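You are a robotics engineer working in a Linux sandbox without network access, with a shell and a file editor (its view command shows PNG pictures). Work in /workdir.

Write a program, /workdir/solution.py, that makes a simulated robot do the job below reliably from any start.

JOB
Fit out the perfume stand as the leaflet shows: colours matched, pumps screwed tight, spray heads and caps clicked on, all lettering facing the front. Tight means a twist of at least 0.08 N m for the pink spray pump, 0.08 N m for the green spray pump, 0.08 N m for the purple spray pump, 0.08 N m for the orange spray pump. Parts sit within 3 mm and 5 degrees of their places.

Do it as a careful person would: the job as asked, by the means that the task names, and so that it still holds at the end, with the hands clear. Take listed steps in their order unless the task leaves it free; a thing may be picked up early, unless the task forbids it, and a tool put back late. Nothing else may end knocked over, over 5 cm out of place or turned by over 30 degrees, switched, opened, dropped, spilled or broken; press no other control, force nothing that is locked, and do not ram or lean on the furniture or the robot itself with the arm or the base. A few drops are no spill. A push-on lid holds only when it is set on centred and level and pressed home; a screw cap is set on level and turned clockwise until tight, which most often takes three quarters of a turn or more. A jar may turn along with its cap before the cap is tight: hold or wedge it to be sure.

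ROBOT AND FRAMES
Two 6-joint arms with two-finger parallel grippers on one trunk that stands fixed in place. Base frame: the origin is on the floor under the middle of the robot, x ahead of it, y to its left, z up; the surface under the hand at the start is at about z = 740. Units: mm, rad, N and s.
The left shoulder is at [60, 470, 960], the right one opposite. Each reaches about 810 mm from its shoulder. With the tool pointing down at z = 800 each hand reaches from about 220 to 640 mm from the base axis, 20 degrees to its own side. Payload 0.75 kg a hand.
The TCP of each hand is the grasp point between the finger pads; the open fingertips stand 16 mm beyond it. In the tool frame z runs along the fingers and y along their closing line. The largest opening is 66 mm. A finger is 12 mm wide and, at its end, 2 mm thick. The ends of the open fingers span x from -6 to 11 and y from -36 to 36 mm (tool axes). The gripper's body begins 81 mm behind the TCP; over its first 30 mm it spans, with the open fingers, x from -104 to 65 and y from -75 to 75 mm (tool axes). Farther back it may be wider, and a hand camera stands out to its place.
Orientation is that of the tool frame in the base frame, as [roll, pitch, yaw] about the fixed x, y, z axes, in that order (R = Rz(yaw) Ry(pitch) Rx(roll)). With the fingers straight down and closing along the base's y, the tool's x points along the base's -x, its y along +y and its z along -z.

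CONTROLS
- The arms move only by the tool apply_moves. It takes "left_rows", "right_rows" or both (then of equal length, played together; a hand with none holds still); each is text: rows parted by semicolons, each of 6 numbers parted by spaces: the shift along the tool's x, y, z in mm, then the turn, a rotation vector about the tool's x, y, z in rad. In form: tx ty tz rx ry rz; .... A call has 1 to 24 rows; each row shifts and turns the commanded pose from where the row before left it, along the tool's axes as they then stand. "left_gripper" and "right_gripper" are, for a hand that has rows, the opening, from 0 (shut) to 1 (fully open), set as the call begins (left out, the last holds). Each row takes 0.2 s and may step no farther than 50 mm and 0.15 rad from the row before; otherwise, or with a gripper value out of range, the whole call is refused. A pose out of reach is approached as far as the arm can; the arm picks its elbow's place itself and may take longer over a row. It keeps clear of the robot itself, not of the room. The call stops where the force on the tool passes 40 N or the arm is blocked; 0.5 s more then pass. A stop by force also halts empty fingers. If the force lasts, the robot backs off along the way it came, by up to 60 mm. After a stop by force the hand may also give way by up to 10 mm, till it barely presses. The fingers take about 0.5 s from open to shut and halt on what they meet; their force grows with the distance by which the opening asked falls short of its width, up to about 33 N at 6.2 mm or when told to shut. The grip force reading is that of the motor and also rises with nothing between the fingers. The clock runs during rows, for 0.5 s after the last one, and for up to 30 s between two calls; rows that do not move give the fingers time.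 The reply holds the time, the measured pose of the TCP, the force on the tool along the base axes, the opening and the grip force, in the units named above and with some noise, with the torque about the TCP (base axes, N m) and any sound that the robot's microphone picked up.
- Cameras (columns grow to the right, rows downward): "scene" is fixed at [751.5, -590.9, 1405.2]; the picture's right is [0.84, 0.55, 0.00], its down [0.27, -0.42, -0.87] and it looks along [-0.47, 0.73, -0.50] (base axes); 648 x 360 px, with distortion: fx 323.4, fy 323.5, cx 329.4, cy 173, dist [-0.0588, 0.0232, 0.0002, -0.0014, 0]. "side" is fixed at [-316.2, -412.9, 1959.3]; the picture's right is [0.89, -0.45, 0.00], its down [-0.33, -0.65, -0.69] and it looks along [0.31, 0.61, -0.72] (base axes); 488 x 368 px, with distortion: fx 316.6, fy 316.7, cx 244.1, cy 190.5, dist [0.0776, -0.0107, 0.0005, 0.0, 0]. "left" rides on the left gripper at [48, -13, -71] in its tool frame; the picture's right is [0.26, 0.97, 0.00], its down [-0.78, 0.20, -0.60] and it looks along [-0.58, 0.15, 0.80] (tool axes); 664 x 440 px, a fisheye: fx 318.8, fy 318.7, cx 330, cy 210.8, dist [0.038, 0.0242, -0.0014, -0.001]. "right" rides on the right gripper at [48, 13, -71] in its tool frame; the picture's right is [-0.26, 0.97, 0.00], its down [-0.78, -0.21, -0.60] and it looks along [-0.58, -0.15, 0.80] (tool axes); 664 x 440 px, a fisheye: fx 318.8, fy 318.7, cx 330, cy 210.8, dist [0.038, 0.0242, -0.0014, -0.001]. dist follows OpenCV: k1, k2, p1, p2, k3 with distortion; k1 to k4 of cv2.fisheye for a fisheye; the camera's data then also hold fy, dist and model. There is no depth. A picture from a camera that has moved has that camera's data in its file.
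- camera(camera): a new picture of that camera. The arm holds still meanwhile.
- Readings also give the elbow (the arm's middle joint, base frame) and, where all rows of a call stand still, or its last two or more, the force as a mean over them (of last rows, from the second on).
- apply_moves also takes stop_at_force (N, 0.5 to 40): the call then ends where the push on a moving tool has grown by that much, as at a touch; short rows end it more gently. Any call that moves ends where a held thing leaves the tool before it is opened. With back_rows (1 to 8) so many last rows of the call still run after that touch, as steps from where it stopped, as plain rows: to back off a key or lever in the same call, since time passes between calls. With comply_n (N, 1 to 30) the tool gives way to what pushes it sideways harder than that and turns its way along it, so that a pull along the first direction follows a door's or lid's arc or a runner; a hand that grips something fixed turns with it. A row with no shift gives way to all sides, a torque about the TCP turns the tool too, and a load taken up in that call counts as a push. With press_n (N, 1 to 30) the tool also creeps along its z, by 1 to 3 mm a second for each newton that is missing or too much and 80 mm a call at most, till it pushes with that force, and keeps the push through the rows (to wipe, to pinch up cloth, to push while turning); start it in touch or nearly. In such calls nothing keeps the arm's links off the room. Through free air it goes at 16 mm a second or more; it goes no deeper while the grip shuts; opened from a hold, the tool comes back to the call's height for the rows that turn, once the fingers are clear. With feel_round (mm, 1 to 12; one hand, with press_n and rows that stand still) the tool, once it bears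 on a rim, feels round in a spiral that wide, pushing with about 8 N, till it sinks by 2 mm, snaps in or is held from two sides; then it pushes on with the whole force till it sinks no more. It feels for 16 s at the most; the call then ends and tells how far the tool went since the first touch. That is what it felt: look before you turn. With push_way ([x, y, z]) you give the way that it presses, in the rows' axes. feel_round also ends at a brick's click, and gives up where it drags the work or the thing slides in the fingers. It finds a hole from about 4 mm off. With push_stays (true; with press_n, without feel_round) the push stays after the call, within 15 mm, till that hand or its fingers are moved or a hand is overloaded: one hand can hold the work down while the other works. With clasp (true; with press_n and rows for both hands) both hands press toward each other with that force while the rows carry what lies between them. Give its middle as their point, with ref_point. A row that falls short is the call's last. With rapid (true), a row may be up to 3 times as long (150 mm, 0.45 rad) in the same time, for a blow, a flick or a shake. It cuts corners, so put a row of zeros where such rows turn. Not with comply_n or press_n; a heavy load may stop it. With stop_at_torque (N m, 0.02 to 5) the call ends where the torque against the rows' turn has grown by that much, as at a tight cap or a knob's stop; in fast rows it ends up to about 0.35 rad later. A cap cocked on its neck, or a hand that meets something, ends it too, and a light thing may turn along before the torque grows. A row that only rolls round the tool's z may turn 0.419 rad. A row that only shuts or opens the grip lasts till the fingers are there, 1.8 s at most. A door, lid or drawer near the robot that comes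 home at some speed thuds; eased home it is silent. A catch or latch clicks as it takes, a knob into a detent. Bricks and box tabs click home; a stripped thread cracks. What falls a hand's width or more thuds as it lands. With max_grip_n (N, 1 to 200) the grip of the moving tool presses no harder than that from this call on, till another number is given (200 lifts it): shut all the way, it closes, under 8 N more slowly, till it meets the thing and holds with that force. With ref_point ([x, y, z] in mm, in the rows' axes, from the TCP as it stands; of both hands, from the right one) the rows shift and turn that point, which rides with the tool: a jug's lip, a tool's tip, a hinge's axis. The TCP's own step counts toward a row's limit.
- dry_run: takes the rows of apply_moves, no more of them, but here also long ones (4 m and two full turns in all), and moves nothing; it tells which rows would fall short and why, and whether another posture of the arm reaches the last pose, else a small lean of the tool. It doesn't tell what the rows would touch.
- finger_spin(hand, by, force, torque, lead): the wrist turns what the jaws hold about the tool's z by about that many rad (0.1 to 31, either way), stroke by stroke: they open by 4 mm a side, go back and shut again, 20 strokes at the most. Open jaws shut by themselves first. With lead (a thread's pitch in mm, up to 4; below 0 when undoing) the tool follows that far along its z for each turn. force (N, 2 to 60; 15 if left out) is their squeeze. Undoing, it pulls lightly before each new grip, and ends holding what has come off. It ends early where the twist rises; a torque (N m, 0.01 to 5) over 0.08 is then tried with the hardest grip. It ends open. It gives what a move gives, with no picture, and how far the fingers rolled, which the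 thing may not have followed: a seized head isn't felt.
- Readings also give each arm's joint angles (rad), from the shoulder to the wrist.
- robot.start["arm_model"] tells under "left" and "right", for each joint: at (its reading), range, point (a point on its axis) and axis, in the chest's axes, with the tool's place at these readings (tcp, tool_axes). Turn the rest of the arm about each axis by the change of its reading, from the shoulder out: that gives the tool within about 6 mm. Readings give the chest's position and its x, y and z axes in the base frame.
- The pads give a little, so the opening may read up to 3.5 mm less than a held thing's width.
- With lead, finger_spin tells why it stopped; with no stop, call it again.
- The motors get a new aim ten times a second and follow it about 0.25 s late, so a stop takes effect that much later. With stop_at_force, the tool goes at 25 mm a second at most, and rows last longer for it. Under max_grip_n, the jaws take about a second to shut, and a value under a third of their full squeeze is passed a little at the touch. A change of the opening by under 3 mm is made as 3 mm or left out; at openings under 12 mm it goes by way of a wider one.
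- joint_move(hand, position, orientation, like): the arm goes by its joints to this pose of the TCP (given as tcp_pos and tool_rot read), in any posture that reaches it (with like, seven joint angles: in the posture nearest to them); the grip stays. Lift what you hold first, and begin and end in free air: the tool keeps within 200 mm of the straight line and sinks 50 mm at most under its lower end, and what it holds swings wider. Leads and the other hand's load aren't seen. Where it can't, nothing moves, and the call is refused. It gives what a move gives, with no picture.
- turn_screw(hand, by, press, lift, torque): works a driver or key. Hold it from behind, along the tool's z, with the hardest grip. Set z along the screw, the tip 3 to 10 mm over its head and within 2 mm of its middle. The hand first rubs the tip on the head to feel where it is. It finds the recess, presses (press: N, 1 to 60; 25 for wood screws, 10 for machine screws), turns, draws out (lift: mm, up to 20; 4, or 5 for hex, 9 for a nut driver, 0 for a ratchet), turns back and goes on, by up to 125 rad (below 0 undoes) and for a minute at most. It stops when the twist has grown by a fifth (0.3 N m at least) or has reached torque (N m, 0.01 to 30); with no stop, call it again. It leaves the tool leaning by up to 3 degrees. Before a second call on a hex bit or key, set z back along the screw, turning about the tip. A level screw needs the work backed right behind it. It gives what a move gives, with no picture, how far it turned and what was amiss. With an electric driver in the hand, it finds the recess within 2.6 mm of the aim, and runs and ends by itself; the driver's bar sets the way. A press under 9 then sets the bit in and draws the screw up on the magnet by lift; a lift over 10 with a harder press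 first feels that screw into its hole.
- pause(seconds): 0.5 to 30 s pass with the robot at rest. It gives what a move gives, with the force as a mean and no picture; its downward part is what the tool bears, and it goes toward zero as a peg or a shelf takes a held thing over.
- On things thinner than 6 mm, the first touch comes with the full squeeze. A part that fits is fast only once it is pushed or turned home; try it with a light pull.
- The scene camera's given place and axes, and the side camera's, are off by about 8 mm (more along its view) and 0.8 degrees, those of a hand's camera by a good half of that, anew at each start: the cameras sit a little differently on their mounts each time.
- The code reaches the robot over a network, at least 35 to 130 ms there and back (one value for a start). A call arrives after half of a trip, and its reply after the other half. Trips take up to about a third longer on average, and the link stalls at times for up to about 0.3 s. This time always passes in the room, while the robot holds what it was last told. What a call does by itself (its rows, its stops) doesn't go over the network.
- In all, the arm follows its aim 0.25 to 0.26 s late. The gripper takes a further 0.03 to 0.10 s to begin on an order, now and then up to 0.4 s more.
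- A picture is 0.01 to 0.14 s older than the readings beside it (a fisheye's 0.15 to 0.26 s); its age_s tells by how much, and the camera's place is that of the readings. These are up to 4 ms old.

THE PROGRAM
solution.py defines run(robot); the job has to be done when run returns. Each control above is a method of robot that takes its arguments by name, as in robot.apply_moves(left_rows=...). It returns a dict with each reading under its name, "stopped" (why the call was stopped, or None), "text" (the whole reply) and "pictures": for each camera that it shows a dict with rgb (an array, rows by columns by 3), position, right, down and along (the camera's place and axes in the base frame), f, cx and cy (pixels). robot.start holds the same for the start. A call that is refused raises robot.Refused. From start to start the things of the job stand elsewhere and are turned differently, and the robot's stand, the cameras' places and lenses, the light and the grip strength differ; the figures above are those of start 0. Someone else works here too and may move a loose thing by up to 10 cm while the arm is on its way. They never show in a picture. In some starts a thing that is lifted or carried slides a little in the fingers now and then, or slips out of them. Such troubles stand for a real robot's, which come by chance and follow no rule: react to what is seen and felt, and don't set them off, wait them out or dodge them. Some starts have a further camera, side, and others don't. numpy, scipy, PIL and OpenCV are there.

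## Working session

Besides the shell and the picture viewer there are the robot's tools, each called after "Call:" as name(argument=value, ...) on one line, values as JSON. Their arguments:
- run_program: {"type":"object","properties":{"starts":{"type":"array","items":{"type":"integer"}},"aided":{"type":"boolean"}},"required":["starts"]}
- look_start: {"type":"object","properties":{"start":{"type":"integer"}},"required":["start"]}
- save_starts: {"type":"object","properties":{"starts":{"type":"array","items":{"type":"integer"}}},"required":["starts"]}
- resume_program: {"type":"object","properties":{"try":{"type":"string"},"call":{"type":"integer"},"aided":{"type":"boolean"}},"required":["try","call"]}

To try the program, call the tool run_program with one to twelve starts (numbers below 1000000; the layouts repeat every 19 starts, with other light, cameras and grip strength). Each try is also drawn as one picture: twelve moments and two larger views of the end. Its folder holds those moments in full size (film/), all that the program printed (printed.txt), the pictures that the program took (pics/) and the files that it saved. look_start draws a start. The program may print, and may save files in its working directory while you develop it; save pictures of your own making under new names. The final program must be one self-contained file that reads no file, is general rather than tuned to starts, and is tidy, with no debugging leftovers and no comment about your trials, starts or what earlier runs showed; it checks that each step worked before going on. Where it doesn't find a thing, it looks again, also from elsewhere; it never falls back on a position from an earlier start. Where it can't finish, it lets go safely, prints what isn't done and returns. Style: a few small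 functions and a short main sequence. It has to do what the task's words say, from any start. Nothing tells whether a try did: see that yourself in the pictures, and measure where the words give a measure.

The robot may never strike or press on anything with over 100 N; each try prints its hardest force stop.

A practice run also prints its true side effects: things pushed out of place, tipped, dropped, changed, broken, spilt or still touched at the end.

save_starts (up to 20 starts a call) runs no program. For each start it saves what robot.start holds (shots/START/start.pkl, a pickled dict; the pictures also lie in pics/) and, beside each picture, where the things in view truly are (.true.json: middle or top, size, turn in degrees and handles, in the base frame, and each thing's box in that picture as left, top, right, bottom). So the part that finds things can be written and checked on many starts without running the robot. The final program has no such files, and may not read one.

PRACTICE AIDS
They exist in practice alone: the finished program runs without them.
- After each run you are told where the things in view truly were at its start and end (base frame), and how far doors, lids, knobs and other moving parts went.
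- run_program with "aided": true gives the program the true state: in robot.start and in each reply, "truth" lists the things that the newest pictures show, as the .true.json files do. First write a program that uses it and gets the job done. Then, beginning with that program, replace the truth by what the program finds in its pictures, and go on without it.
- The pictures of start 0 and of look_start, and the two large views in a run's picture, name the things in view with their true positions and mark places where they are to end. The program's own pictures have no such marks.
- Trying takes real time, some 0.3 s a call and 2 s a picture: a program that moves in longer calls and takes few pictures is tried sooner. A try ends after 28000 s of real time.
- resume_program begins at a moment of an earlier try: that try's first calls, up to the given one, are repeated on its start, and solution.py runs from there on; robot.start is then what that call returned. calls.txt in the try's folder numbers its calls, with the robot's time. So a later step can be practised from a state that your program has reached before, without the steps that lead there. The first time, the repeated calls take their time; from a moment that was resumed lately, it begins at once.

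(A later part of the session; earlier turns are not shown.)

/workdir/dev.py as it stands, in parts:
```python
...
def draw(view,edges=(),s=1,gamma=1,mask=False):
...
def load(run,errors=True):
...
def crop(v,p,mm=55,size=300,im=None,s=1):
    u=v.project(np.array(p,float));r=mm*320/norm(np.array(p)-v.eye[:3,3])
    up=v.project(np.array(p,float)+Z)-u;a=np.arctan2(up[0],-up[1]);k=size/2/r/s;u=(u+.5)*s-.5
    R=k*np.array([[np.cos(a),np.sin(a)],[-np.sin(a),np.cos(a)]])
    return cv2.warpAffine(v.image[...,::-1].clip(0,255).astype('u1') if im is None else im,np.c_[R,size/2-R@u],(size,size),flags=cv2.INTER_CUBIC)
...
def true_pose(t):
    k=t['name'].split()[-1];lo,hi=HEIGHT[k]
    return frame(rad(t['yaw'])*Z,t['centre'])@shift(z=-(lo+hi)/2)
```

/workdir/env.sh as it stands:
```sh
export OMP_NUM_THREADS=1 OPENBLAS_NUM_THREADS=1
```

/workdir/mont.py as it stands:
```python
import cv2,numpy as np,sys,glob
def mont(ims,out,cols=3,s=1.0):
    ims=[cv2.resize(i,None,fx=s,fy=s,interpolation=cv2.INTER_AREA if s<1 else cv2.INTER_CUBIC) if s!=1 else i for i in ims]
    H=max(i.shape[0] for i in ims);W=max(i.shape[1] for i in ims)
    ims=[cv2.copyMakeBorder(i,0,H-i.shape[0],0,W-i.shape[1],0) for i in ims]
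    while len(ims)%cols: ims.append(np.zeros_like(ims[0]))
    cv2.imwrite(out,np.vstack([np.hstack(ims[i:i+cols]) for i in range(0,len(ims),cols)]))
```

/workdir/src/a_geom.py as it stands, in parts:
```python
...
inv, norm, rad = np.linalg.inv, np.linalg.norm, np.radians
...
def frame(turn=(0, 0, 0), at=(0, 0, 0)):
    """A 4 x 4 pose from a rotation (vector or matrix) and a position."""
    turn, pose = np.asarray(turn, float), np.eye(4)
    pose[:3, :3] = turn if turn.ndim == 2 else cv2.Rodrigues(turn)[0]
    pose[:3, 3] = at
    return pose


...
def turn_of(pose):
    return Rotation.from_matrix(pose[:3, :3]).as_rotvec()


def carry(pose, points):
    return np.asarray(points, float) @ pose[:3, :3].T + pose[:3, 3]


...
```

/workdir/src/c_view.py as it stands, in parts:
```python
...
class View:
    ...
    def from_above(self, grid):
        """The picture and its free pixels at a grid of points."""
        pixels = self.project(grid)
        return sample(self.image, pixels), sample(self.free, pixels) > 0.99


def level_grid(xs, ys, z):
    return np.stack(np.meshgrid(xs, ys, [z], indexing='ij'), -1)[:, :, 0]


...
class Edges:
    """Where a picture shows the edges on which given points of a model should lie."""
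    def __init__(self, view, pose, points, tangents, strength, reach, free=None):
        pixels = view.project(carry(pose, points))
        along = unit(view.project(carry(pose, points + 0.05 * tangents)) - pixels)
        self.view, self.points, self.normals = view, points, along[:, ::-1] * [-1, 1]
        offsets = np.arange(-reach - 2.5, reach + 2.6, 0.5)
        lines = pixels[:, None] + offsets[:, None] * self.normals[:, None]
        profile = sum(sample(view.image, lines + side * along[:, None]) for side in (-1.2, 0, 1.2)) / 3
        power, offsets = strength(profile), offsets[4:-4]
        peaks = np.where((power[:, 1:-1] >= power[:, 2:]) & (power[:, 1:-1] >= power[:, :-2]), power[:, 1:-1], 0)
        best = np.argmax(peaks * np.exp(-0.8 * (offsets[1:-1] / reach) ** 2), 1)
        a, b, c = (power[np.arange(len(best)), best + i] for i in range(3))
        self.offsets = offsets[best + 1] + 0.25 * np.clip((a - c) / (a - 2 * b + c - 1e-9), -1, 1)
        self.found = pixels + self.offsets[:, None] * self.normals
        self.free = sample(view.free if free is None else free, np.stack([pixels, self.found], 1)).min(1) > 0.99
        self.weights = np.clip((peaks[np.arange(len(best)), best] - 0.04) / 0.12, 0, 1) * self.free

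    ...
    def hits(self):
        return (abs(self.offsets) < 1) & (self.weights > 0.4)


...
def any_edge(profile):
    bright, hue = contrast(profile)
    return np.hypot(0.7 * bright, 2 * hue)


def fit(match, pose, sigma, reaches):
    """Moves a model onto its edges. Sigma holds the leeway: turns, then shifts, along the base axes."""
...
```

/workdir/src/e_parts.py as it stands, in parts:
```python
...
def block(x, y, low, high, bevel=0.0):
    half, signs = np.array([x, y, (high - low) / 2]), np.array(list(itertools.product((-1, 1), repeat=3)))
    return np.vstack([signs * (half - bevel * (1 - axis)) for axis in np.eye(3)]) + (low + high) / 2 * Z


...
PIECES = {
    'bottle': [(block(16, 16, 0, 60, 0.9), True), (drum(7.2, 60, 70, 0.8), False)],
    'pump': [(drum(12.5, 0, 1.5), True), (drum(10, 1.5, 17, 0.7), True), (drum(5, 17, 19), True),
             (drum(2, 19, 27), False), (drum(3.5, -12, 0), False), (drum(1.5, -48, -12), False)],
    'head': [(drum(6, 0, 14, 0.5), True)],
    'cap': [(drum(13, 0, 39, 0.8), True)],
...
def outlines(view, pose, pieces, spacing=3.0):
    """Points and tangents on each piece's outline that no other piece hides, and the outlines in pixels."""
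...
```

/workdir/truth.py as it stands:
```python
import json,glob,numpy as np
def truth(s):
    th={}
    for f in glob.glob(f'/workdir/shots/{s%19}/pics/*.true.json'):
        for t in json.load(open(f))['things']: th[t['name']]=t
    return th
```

View /workdir/v/a.png

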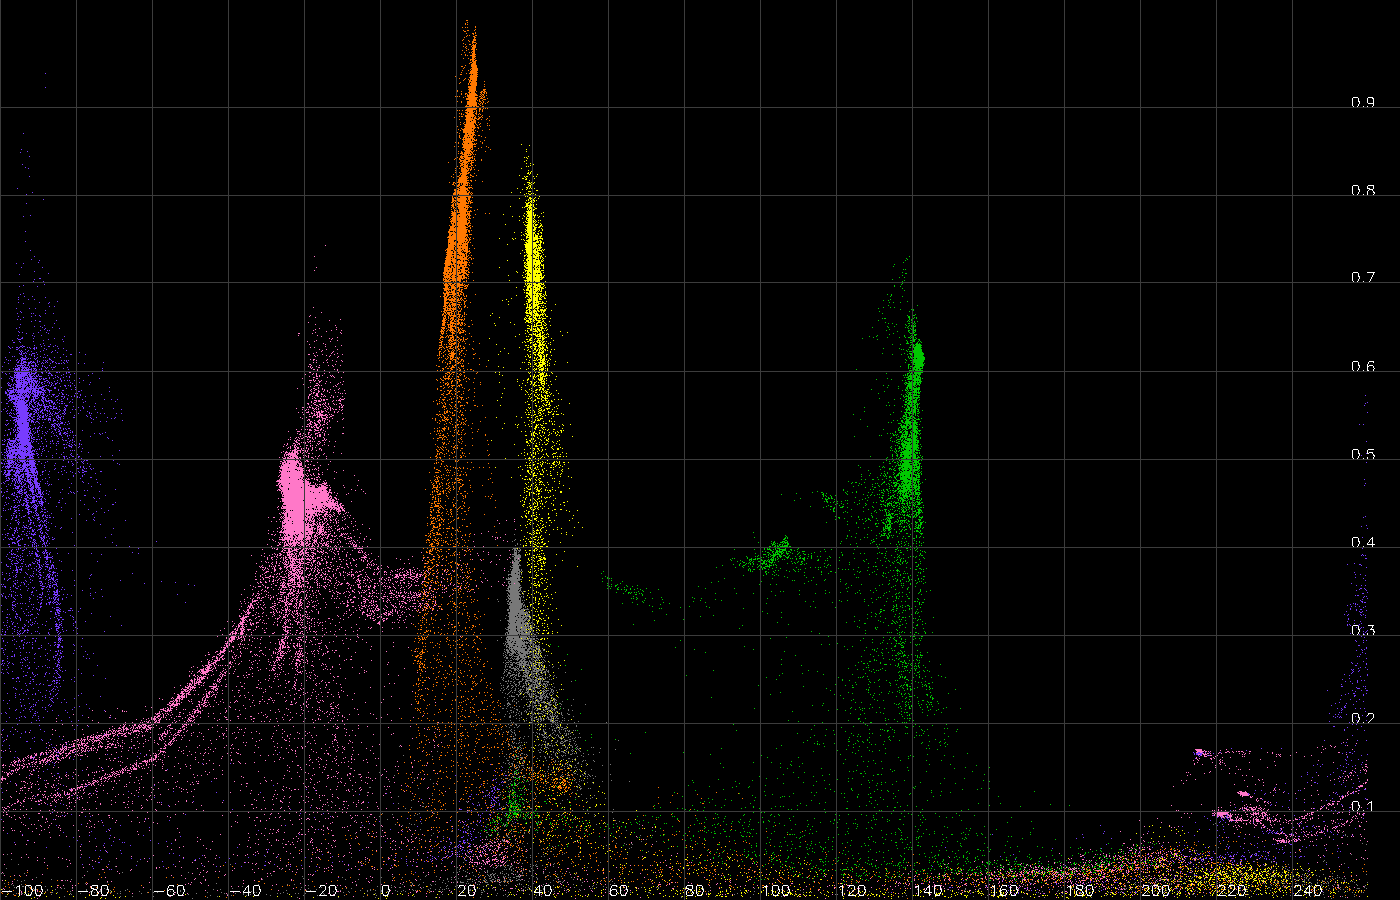

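```bash
cd /workdir; . env.sh
cat >> src/e_parts.py <<'E'


TINTS = {'pink': (315, 365, 0.24), 'green': (85, 170, 0.24), 'purple': (245, 298, 0.24), 'orange': (5, 30, 0.5),
         'gold': (32, 56, 0.52), 'wood': (27, 60, 0.13)}
LABEL = {name: i for i, name in enumerate([*TINTS, 'grey', 'glare', 'hidden'])}


def labels_of(colours, white):
    """Sorts pixels by hue and saturation."""
    hue, saturation, value = np.moveaxis(cv2.cvtColor((colours / white).astype(np.float32), cv2.COLOR_RGB2HSV), -1, 0)
    labels = np.full(hue.shape, LABEL['grey'], np.uint8)
    labels[colours.min(-1) > 215] = LABEL['glare']
    for name, (low, high, least) in reversed(TINTS.items()):
        labels[((hue - low) % 360 < high - low) & (saturation > least) & (saturation * value > 7)] = LABEL[name]
    return labels


def white_of(views, stand):
    """The colour that the grey top of the stand has in these pictures."""
    grid = carry(stand, level_grid(np.arange(-115, 115, 3), np.r_[-38, -35, -22, -18, -14, -10, 34, 38], 0))
    colours = np.vstack([image[free] for image, free in (view.from_above(grid) for view in views)])
    return np.median(colours / colours.mean(1, keepdims=True), 0)


def paint_edge(view, colour, painted):
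    def strength(profile):
        labels = labels_of(profile, view.arm.white)
        own, other = labels == LABEL[colour], (labels < LABEL['wood']) & (labels != LABEL[colour])
        inside, outside = own[:, :-8] | own[:, 2:-6], own[:, 8:]
        gate = np.where(outside, 0.1, np.where(inside, 1, 0.3)) if painted else np.where(own[:, :-8], 0.1, 0.6)
        return np.minimum(any_edge(profile), 0.25 + 0.2 * any_edge(profile)) * gate * ~other[:, :-8]
    return strength


def part_edges(views, colour, pieces):
    return lambda pose, reach: [Edges(view, pose, points, tangents, paint_edge(view, colour, painted), reach)
                                for view in views
                                for (points, tangents), (_, painted) in zip(outlines(view, pose, pieces)[0], pieces)
                                if len(points)]
E
python - <<'E'
import re
s=open('src/c_view.py').read()
s=s.replace("""        self.offsets = offsets[best + 1] + 0.25 * np.clip((a - c) / (a - 2 * b + c - 1e-9), -1, 1)
""","""        self.offsets = offsets[best + 1] + 0.25 * np.clip((a - c) / (a - 2 * b + c - 1e-9), -1, 1)
""")
E
cat >> dev.py <<'E'
def prep(run):
    D,arms,views=load(run)
    for a in arms.values(): a.white=white_of([v for v in views if v.arm is a and v.tag=='survey'],D['stand'])
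    return D,arms,views
E
cat > t5.py <<'E'
from dev import *
o=[]
for s in (9,10,15):
    D,arms,views=prep(f'009_start{s}');th=D['truth'];tr=th['tester stand'];G=D['stand']@inv(frame(rad(tr['yaw'])*Z,(*tr['centre'][:2],770)))
    for n,t in th.items():
        vs=[v for v in views if v.tag==n]
        if not vs or t['tilt']>20: continue
        k=n.split()[-1];c='gold' if k=='plate' else n.split()[0]
        pcs=PIECES[k][:4] if k!='plate' else [(block(60,1.5,8,22),True)]
        P0=G@true_pose(t);P,ed,sd=fit(part_edges(vs,c,pcs),P0,[1e-4,1e-4,.05,3,3,2],(6,4,3,2,2))
        print(s,n,P[:3,3]-P0[:3,3],np.degrees(turn_of(P@inv(P0))[2]).round(1),sd[3:],[(int(e.hits().sum()),int(e.free.sum()),float(np.median(e.offsets[e.weights>.4]).round(1)) if (e.weights>.4).any() else 0) for e in ed])
        if n.split()[0] in('pink','name') or s==15 and k=='bottle':
            for v in vs: o.append(crop(v,t['centre']+(k=='pump')*22*Z,{'head':15,'cap':30,'plate':70,'pump':24}.get(k,48),320,draw(v,ed,5),5))
mont(o[:36],'v/a.png',6)
E
timeout 500 python t5.py
```

```text
9 pink perfume bottle [-1.28  2.87 -2.26] 0.5 [0.14 0.08 0.24] [(67, 102, -0.2), (21, 42, 0.6), (41, 97, -0.9), (22, 36, 0.1)]
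9 green perfume bottle [ 1.15  0.59 -4.06] 0.2 [0.16 0.08 0.22] [(48, 99, -0.3), (16, 42, 1.1), (37, 97, -1.2), (18, 36, 0.4)]
9 orange perfume bottle [-0.58  1.12 -3.17] 0.3 [0.12 0.07 0.23] [(79, 99, -0.3), (10, 42, 1.3), (31, 95, -0.0), (17, 36, -0.5)]
9 name plate [-0.67 -0.07  0.37] 0.5 [0.12 0.25 0.22] [(87, 158, -0.2), (124, 135, 0.3)]
9 pink spray head [ 2.13 -0.55  0.92] 0.0 [0.3  0.18 0.51] [(18, 29, 0.7), (26, 31, 0.4)]
9 pink perfume cap [1.69 0.19 0.9 ] -0.2 [0.17 0.09 0.37] [(42, 63, 0.2), (47, 69, -0.0)]
9 purple spray pump [1.66 0.79 1.04] 0.5 [0.16 0.1  0.34] [(35, 35, -0.3), (0, 18, 0), (16, 18, -0.1), (22, 27, -0.2), (1, 20, -1.1), (10, 19, -0.7)]
9 purple spray head [ 2.6  -0.48  0.45] -0.1 [0.29 0.19 0.71] [(22, 29, 0.1), (7, 31, 0.5)]
9 purple perfume cap [ 1.98 -0.09  1.24] 0.1 [0.17 0.11 0.3 ] [(39, 63, -0.1), (62, 69, 0.2)]
10 pink perfume bottle [ 0.78  1.4  -3.99] -0.3 [0.13 0.08 0.24] [(66, 93, -0.2), (19, 38, 0.9), (69, 89, -0.5), (19, 33, 0.2)]
10 orange perfume bottle [ 1.36  0.88 -4.77] 0.2 [0.16 0.08 0.25] [(71, 94, -0.0), (12, 39, 1.4), (34, 90, -0.5), (27, 33, 0.0)]
10 name plate [ 0.52  0.64 -1.38] -0.8 [0.32 0.42 1.22] [(119, 145, -0.1), (0, 138, 0)]
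10 pink spray pump [-0.09 -1.43 -0.27] -0.1 [0.17 0.14 0.37] [(25, 34, -0.0), (0, 19, 0), (4, 18, 0.0), (10, 26, -0.0), (1, 18, 0.3), (4, 18, -0.6)]
10 pink spray head [-1.06 -0.47 -0.04] -0.0 [0.51 0.32 1.86] [(11, 28, 0.1), (0, 31, 0)]
10 pink perfume cap [-0.73 -0.16 -1.19] 0.1 [0.21 0.1  0.39] [(33, 62, 0.3), (44, 68, 0.0)]
10 purple spray head [-0.84 -0.41 -0.6 ] -0.1 [0.48 0.3  1.72] [(19, 28, -0.2), (0, 30, 0)]
10 purple perfume cap [ 0.02 -0.57 -1.87] 0.3 [0.22 0.11 0.41] [(34, 62, -0.1), (44, 67, 0.1)]
15 pink perfume bottle [ 2.13  0.58 -2.87] 0.0 [0.1  0.08 0.23] [(75, 95, -0.1), (17, 40, 1.2), (61, 90, -0.1), (20, 33, 0.3)]
15 green perfume bottle [ 2.01  1.27 -2.96] -0.0 [0.11 0.08 0.22] [(73, 96, -0.2), (14, 40, 1.1), (27, 93, -1.1), (26, 34, -0.1)]
15 orange perfume bottle [ 1.8   0.82 -2.4 ] -0.2 [0.14 0.09 0.26] [(65, 97, -0.0), (15, 40, 0.8), (33, 91, -1.0), (21, 34, 0.2)]
15 name plate [ 1.86  1.98 -1.27] 0.1 [0.1  0.22 0.2 ] [(100, 149, -0.1), (133, 133, 0.6)]
15 pink spray pump [-0.59 -0.96  0.95] 0.0 [0.21 0.12 0.36] [(23, 36, -0.1), (1, 22, -1.2), (17, 21, 0.0), (12, 27, -0.4), (3, 20, -1.0), (13, 19, -0.7)]
15 pink spray head [-2.27  0.08 -0.1 ] -0.0 [0.31 0.16 0.5 ] [(18, 30, 0.8), (27, 32, 0.3)]
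15 pink perfume cap [-1.79 -0.46  0.09] -0.2 [0.18 0.09 0.37] [(33, 66, 0.7), (46, 71, 0.2)]
15 purple spray pump [-0.47 -0.72  1.37] -0.1 [0.19 0.1  0.29] [(35, 35, -0.1), (0, 21, -1.6), (13, 21, -0.3), (23, 27, -0.2), (4, 22, -1.1), (15, 19, -0.6)]
15 purple spray head [-1.33 -0.29 -0.59] 0.0 [0.31 0.14 0.57] [(20, 30, 0.2), (21, 31, 0.2)]
15 purple perfume cap [-2.   -0.85  0.93] 0.1 [0.18 0.09 0.29] [(53, 67, -0.0), (50, 72, 0.3)]
```

View /workdir/v/a.png

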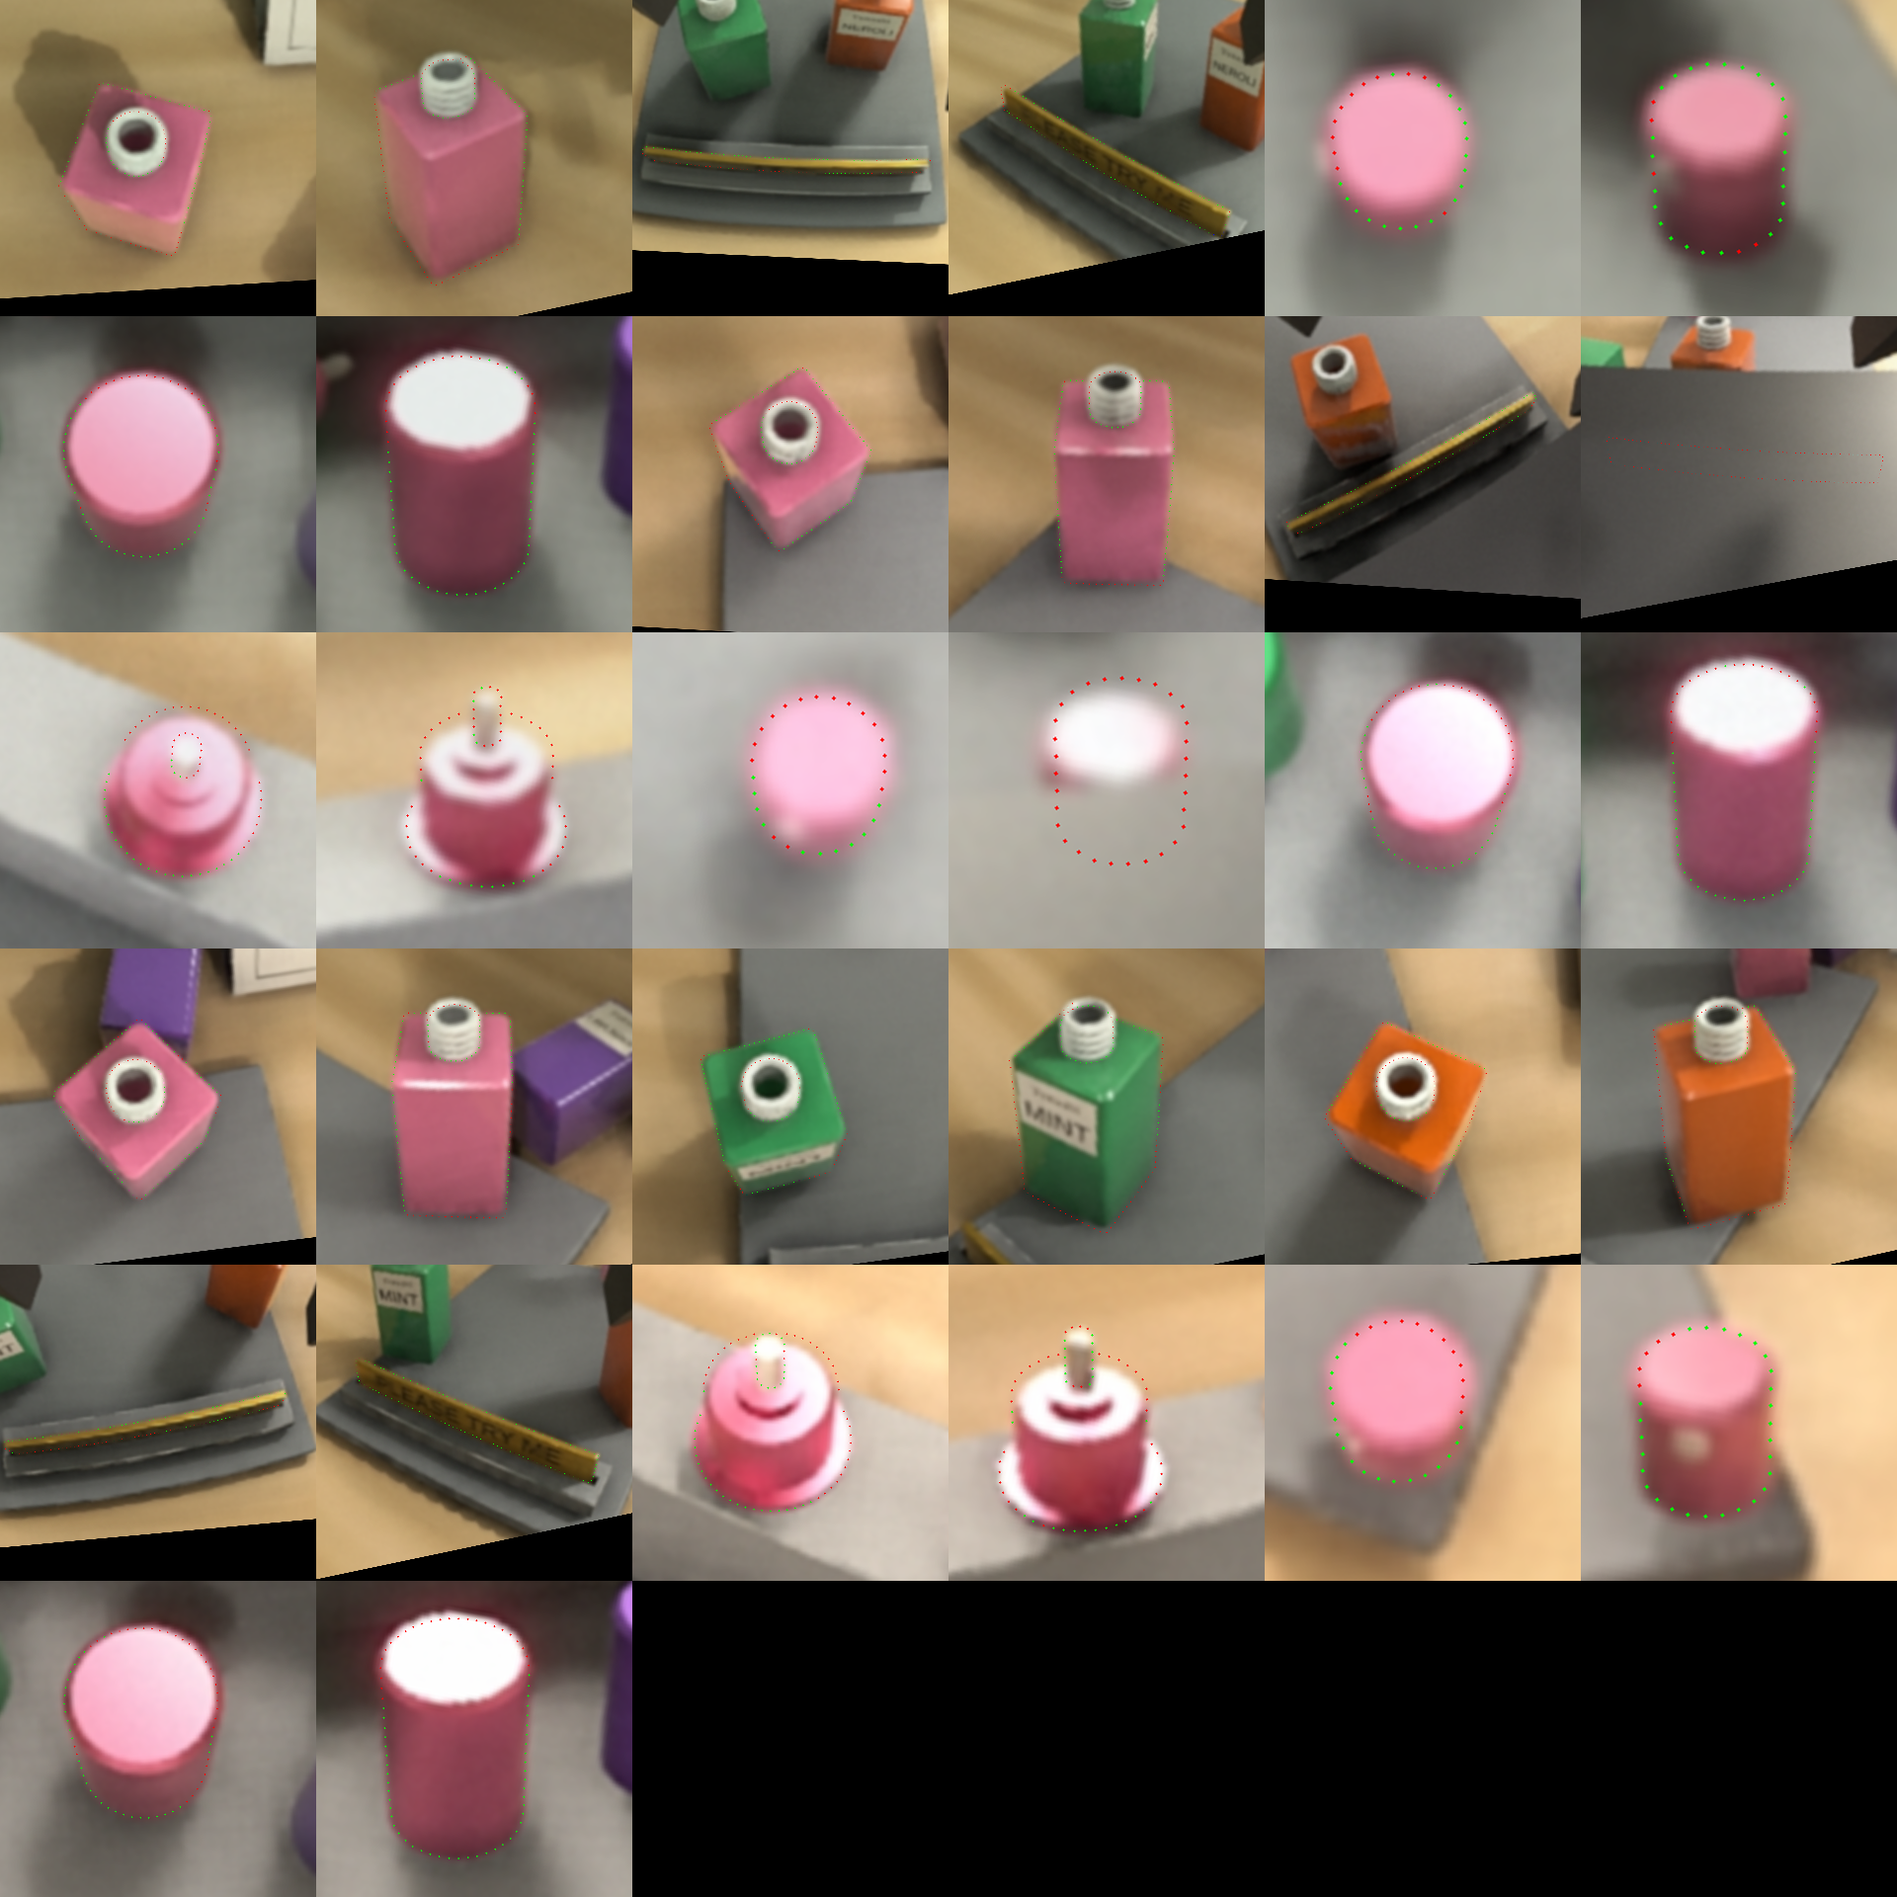

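```bash
cd /workdir; ls; ls src exp runs; cat env.sh; wc -l src/*.py exp/*.py dev.py
```

```text
X_3_left.pkl
X_3_right.pkl
X_4_left.pkl
X_4_right.pkl
base0.py
base1.py
dev.py
dims.py
env.sh
err.py
exp
fingerfit.py
geo.py
kin.py
lay.py
mont.py
pics
runs
sfit.pkl
sfit.py
shots
solution.py
src
start0
t1.py
t2.py
t3.py
t4.py
t5.py
top.py
truth.py
v
exp:
common.py
e1.py
e2.py
survey0.py

runs:
002_start0
003_start0
004_start3
004_start4
005_start4
006_start4
007_start4
008_start4
008_start7
009_start10
009_start11
009_start15
009_start18
009_start2
009_start9

src:
a_geom.py
b_arm.py
c_view.py
d_stand.py
e_parts.py
export OMP_NUM_THREADS=1 OPENBLAS_NUM_THREADS=1
   79 src/a_geom.py
  120 src/b_arm.py
  134 src/c_view.py
  108 src/d_stand.py
   95 src/e_parts.py
   18 exp/common.py
   41 exp/e1.py
   26 exp/e2.py
   43 exp/survey0.py
   40 dev.py
  704 total
```

```bash
cd /workdir; cat src/a_geom.py src/b_arm.py src/c_view.py
```

```text
"""Fits out the perfume stand: bottles, pumps, spray heads, caps and the name plate."""
import itertools

import cv2
import numpy as np
from scipy.spatial.transform import Rotation

inv, norm, rad = np.linalg.inv, np.linalg.norm, np.radians
X, Y, Z = np.eye(3)


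# ---------------------------------------------------------------- geometry

def frame(turn=(0, 0, 0), at=(0, 0, 0)):
    """A 4 x 4 pose from a rotation (vector or matrix) and a position."""
    turn, pose = np.asarray(turn, float), np.eye(4)
    pose[:3, :3] = turn if turn.ndim == 2 else cv2.Rodrigues(turn)[0]
    pose[:3, 3] = at
    return pose


def shift(x=0, y=0, z=0):
    return frame(at=(x, y, z))


def turn_of(pose):
    return Rotation.from_matrix(pose[:3, :3]).as_rotvec()


def carry(pose, points):
    return np.asarray(points, float) @ pose[:3, :3].T + pose[:3, 3]


def unit(v):
    return v / (norm(v, axis=-1, keepdims=True) + 1e-12)


def wrap(angle):
    return (angle + np.pi) % (2 * np.pi) - np.pi


def yaw_of(pose):
    return np.arctan2(pose[1, 0], pose[0, 0])


def between(a, b, share):
    """The pose that lies this share of the way from a to b."""
    pose = a @ frame(share * turn_of(inv(a) @ b))
    pose[:3, 3] = a[:3, 3] + share * (b[:3, 3] - a[:3, 3])
    return pose


# ---------------------------------------------------------------- arm kinematics

UPPER, CRANK, FOREARM, HAND = 300.0, 59.55, 300.0, 199.8
LOWEST = np.array([-2.9, -1.7, 0.3, -2.9, 0.2, -2.95])
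HIGHEST = np.array([2.9, 1.17, 3.0, 2.9, 2.12, 2.95])


def forward(shoulder, q):
    return (frame(q[0] * Z, shoulder) @ frame(q[1] * Y) @ frame(q[2] * Y, (CRANK, 0, UPPER))
            @ frame(q[3] * Z) @ frame(q[4] * Y, (0, 0, FOREARM)) @ frame(q[5] * Z) @ shift(z=HAND))


def inverse(shoulder, poses):
    """Joint angles (elbow up, wrist bent down) for one or many tool poses; NaN where out of reach."""
    axes = poses[..., :3, :3]
    x, y, z = np.moveaxis(poses[..., :3, 3] - HAND * axes[..., 2] - shoulder, -1, 0)
    out, link, crank = np.hypot(x, y), np.hypot(UPPER, CRANK), np.arctan2(CRANK, UPPER)
    with np.errstate(invalid='ignore'):
        bend = np.arccos((out ** 2 + z ** 2 - link ** 2 - FOREARM ** 2) / (2 * link * FOREARM))
    waist = np.arctan2(y, x)
    lean = np.arctan2(out, z) - np.arctan2(FOREARM * np.sin(bend), link + FOREARM * np.cos(bend))
    cw, sw, cp, sp = np.cos(waist), np.sin(waist), np.cos(lean + bend), np.sin(lean + bend)
    forearm = np.stack([np.stack([cw * cp, sw * cp, -sp], -1), np.stack([-sw, cw, 0 * cw], -1),
                        np.stack([cw * sp, sw * sp, cp], -1)], -2)
    w = forearm @ axes
    return np.stack([waist, lean - crank, bend + crank, np.arctan2(w[..., 1, 2], w[..., 0, 2]),
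                     np.arccos(np.clip(w[..., 2, 2], -1, 1)), np.arctan2(w[..., 2, 1], -w[..., 2, 0])], -1)


# ---------------------------------------------------------------- one arm

OPEN = 66.0
FRICTION = np.array([3.0, 18.5, 8.0, 4.0, 4.5, 4.0]) / 1000


class Trouble(Exception):
    """A step did not work out."""


def within_limits(q, margin=0.0):
    return ((q > LOWEST + margin) & (q < HIGHEST - margin)).all(-1)


def read_pose(reply, side):
    return frame(Rotation.from_euler('xyz', reply[side + '_tool_rot']).as_matrix(), reply[side + '_tcp_pos'])


class Arm:
    """Moves a hand in true coordinates. Its errors are those of the joints, the base, the camera and the lens."""

    def __init__(self, robot, side):
        start = robot.start
        self.robot, self.side, self.sign = robot, side, 1 if side == 'left' else -1
        self.shoulder = np.add(start['chest position'], start['arm_model'][side]['point'][1])
        picture = start['pictures'][side]
        axes = Rotation.from_matrix(np.column_stack([picture[k] for k in ('right', 'down', 'along')]))
        self.drawn_mount = inv(read_pose(start, side)) @ frame(axes.as_matrix(), picture['position'])
        self.errors = np.zeros(16)
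        self.note(start)
        self.slack = np.zeros(6)

    def note(self, reply):
        self.reply = reply
        self.joints = inverse(self.shoulder, read_pose(reply, self.side))
        self.opening = reply[self.side + '_opening']

    def tool(self, joints=None, errors=None):
        errors = self.errors if errors is None else errors
        return forward(self.shoulder + errors[6:9], (self.joints if joints is None else joints) + errors[:6])

    def mount(self, errors=None):
        errors = self.errors if errors is None else errors
        return self.drawn_mount @ frame(errors[12:15], errors[9:12])

    def solve(self, poses):
        return inverse(self.shoulder + self.errors[6:9], poses) - self.errors[:6]

    def reaches(self, poses, margin=0.0):
        return within_limits(self.solve(poses), margin)

    def lag(self, joints):
        """How far each joint's aim must lead it to overcome friction, and the sag under gravity."""
        spread = (norm(carry(self.tool(joints), -100 * Z)[:2] - self.shoulder[:2]) - 450) / 100
        shoulder = np.eye(6)[1] * spread / 1000
        return FRICTION + 3.4 * shoulder, -4.5 * shoulder

    def follow(self, path, rest=0, **options):
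        """Runs through a list of joint angles, leading each joint by its friction."""
        band, sag = self.lag(self.joints)
        before, slack = self.joints, self.slack
        aim, rows = forward(self.shoulder, before + sag + slack * band), []
        begin = last = before
        for q in path:
            slack = np.where(abs(q - last) > 0.0008, np.sign(q - last), slack)
            last = np.where(abs(q - last) > 0.0008, q, last)
            band, sag = self.lag(q)
            goal = forward(self.shoulder, last + sag + slack * band)
            count = int(max(norm(goal[:3, 3] - aim[:3, 3]) / 48, norm(turn_of(inv(aim) @ goal)) / 0.145)) + 1
            for left in range(count, 0, -1):
                step = inv(aim) @ between(aim, goal, 1 / left)
                rows.append(' '.join('%.5f' % v for v in (*step[:3, 3], *turn_of(step))))
                aim = aim @ step
        rows += ['0 0 0 0 0 0'] * rest
        for first in range(0, len(rows), 24):
            self.note(self.robot.apply_moves(**{self.side + '_rows': ';'.join(rows[first:first + 24])}, **options))
            if self.reply['stopped']:
                break
        stuck = abs(self.joints - begin) < 0.002
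        self.slack = np.where(stuck, np.clip(slack + (last - self.joints) / band, -1, 1), slack)
        return self.reply['stopped']

    def line(self, goal, step=25.0, **options):
        """Moves the tool straight to a pose."""
        here = self.tool()
        count = int(max(norm(goal[:3, 3] - here[:3, 3]) / step, norm(turn_of(inv(here) @ goal)) / 0.1)) + 1
        path = self.solve(np.array([between(here, goal, (i + 1) / count) for i in range(count)]))
        if not within_limits(path, -0.06).all():
            raise Trouble('the %s hand cannot reach there' % self.side)
        return self.follow(path, **options)

    def settle(self, goal, tolerance=0.5, tries=5):
        """Corrects the tool's pose until it reads as wanted."""
        for _ in range(tries):
            miss = inv(goal) @ self.tool()
            if norm(miss[:3, 3]) < tolerance and norm(turn_of(miss)) < tolerance / 60:
                return
            self.line(goal)

    def swing(self, goal, floor, rest=1):
        """Goes by the joints to a pose, keeping the tool point over a floor."""
        start, end = self.joints, self.solve(goal)
        if not within_limits(end, -0.06):
            raise Trouble('the %s hand cannot reach there' % self.side)
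        count = int(max(abs(end - start) / [0.07, 0.06, 0.08, 0.12, 0.12, 0.13])) + 1
        path = []
        for share in np.r_[0.3, np.arange(1, count), count - 0.3, count] / count:
            q = start + share * (end - start)
            while share < 1 and self.tool(q)[2, 3] < floor and q[1] > LOWEST[1]:
                q[1] -= 0.004
            path.append(q)
        if self.follow(path, rest):
            raise Trouble('the %s arm was stopped on its way' % self.side)

    def grip(self, width, rest=3, **options):
        rows = ';'.join(['0 0 0 0 0 0'] * rest)
        self.note(self.robot.apply_moves(**{self.side + '_rows': rows, self.side + '_gripper': min(width / OPEN, 1)},
                                         **options))


# ---------------------------------------------------------------- pictures

TABLE, STAND_TOP = 740.0, 770.0
FINGER = np.array([[(x, y, z) for x in xs for y in ys] for xs, ys, z in (
    ((-1.2, 8.5), (-0.2, 2), 15.8), ((-22, 20.5), (5.7, 26.5), -42), ((-26, 29), (6.5, 32), -50),
    ((-26, 30), (7, 35), -62), ((-20, 26), (8, 38), -81))])


def fingers(opening):
    """The corners of both fingers' cross sections, from the tip back, in the tool frame."""
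    return (FINGER + opening / 2 * Y) * np.array([[1, 1, 1], [1, -1, 1]])[:, None, None]


def sample(image, pixels):
    flat = pixels.reshape(-1, pixels.shape[-2], 2).astype(np.float32)
    out = cv2.remap(image, flat[..., 0], flat[..., 1], cv2.INTER_LINEAR)
    return out.reshape(pixels.shape[:-1] + image.shape[2:])


class View:
    """A picture from a hand's camera."""

    def __init__(self, arm, picture=None):
        picture = picture or arm.robot.camera(camera=arm.side)['pictures'][arm.side]
        self.arm, self.joints, self.opening = arm, arm.joints, arm.opening
        self.focal, self.centre = np.array([picture['f'], picture['fy']]), np.array([picture['cx'], picture['cy']])
        self.bend = np.r_[picture['dist'][::-1], 1]
        self.image = cv2.GaussianBlur(picture['rgb'].astype(np.float32), (0, 0), 0.7)
        self.place()

    def place(self):
        """Works out where the camera was and which pixels the fingers leave free."""
        self.eye = self.arm.tool(self.joints) @ self.arm.mount()
        free = np.zeros(self.image.shape[:2], np.uint8)
        free[3:-3, 3:-3] = 1
        for finger in carry(inv(self.arm.mount()), fingers(self.opening)):
            for a, b in zip(finger, finger[1:]):
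                sections = [self.lens(a + share * (b - a)) for share in np.linspace(0, 1, 5)]
                for pair in zip(sections, sections[1:]):
                    cv2.fillConvexPoly(free, cv2.convexHull(np.vstack(pair).round().astype(np.int32)), 0)
        self.free = cv2.erode(free, np.ones((5, 5))).astype(np.float32)

    def lens(self, points, zoom=None):
        off = np.hypot(points[..., 0], points[..., 1]) + 1e-9
        angle = np.minimum(np.arctan2(off, points[..., 2]), 1.6)
        scale = angle * np.polyval(self.bend, angle ** 2) / off * (1 + (self.arm.errors[15] if zoom is None else zoom))
        return points[..., :2] * scale[..., None] * self.focal + self.centre

    def project(self, points):
        return self.lens(carry(inv(self.eye), points))

    def ray(self, pixels):
        flat = (np.asarray(pixels, float) - self.centre) / self.focal / (1 + self.arm.errors[15])
        angle = size = norm(flat, axis=-1, keepdims=True) + 1e-9
        for _ in range(8):
            angle = size / np.polyval(self.bend, angle ** 2)
        return np.concatenate([flat / size * np.sin(angle), np.cos(angle)], -1) @ self.eye[:3, :3].T

    def from_above(self, grid):
        """The picture and its free pixels at a grid of points."""
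        pixels = self.project(grid)
        return sample(self.image, pixels), sample(self.free, pixels) > 0.99


def level_grid(xs, ys, z):
    return np.stack(np.meshgrid(xs, ys, [z], indexing='ij'), -1)[:, :, 0]


def least_squares(residuals, sigma, scale, rounds=3, start=None):
    """Robust Gauss-Newton fit of values expected near zero. Gives the values and their covariance."""
    x = np.zeros(len(sigma)) if start is None else start / sigma
    for _ in range(rounds):
        miss = residuals(x * sigma)
        slope = np.array([residuals((x + 1e-4 * e) * sigma) - miss for e in np.eye(len(x))]) / 1e-4
        change = np.zeros(len(x))
        for _ in range(4):
            weighted = slope / (1 + ((miss + change @ slope) / scale) ** 2)
            normal = weighted @ slope.T + np.eye(len(x))
            change = -np.linalg.solve(normal, weighted @ miss + x)
        x = x + change
    return x * sigma, inv(normal) * np.outer(sigma, sigma)


class Edges:
    """Where a picture shows the edges on which given points of a model should lie."""

    def __init__(self, view, pose, points, tangents, strength, reach, free=None):
        pixels = view.project(carry(pose, points))
        along = unit(view.project(carry(pose, points + 0.05 * tangents)) - pixels)
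        self.view, self.points, self.normals = view, points, along[:, ::-1] * [-1, 1]
        offsets = np.arange(-reach - 2.5, reach + 2.6, 0.5)
        lines = pixels[:, None] + offsets[:, None] * self.normals[:, None]
        profile = sum(sample(view.image, lines + side * along[:, None]) for side in (-1.2, 0, 1.2)) / 3
        power, offsets = strength(profile), offsets[4:-4]
        peaks = np.where((power[:, 1:-1] >= power[:, 2:]) & (power[:, 1:-1] >= power[:, :-2]), power[:, 1:-1], 0)
        best = np.argmax(peaks * np.exp(-0.8 * (offsets[1:-1] / reach) ** 2), 1)
        a, b, c = (power[np.arange(len(best)), best + i] for i in range(3))
        self.offsets = offsets[best + 1] + 0.25 * np.clip((a - c) / (a - 2 * b + c - 1e-9), -1, 1)
        self.found = pixels + self.offsets[:, None] * self.normals
        self.free = sample(view.free if free is None else free, np.stack([pixels, self.found], 1)).min(1) > 0.99
        self.weights = np.clip((peaks[np.arange(len(best)), best] - 0.04) / 0.12, 0, 1) * self.free

    def misses(self, in_camera, zoom=None):
        return ((self.view.lens(carry(in_camera, self.points), zoom) - self.found) * self.normals).sum(1) * self.weights

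    def hits(self):
        return (abs(self.offsets) < 1) & (self.weights > 0.4)


def contrast(profile):
    """The step in brightness and in hue across each place of the profiles, relative to the brightness there."""
    inner, outer = profile[:, 2:-6], profile[:, 6:-2]
    step = (outer - inner) / ((outer + inner).mean(2, keepdims=True) / 2 + 15)
    return step.mean(2), norm(step - step.mean(2, keepdims=True), axis=2)


def any_edge(profile):
    bright, hue = contrast(profile)
    return np.hypot(0.7 * bright, 2 * hue)


def fit(match, pose, sigma, reaches):
    """Moves a model onto its edges. Sigma holds the leeway: turns, then shifts, along the base axes."""
    def moved(x):
        return frame(frame(x[:3])[:3, :3] @ pose[:3, :3], pose[:3, 3] + x[3:])

    x, sigma = np.zeros(6), np.array(sigma, float)
    for reach in reaches:
        edges = match(moved(x), reach)
        x, spread = least_squares(lambda x: np.concatenate([e.misses(inv(e.view.eye) @ moved(x)) for e in edges]),
                                  sigma, max(reach / 5, 0.5), 1, x)
    return moved(x), match(moved(x), 2), np.sqrt(np.diag(spread))
```

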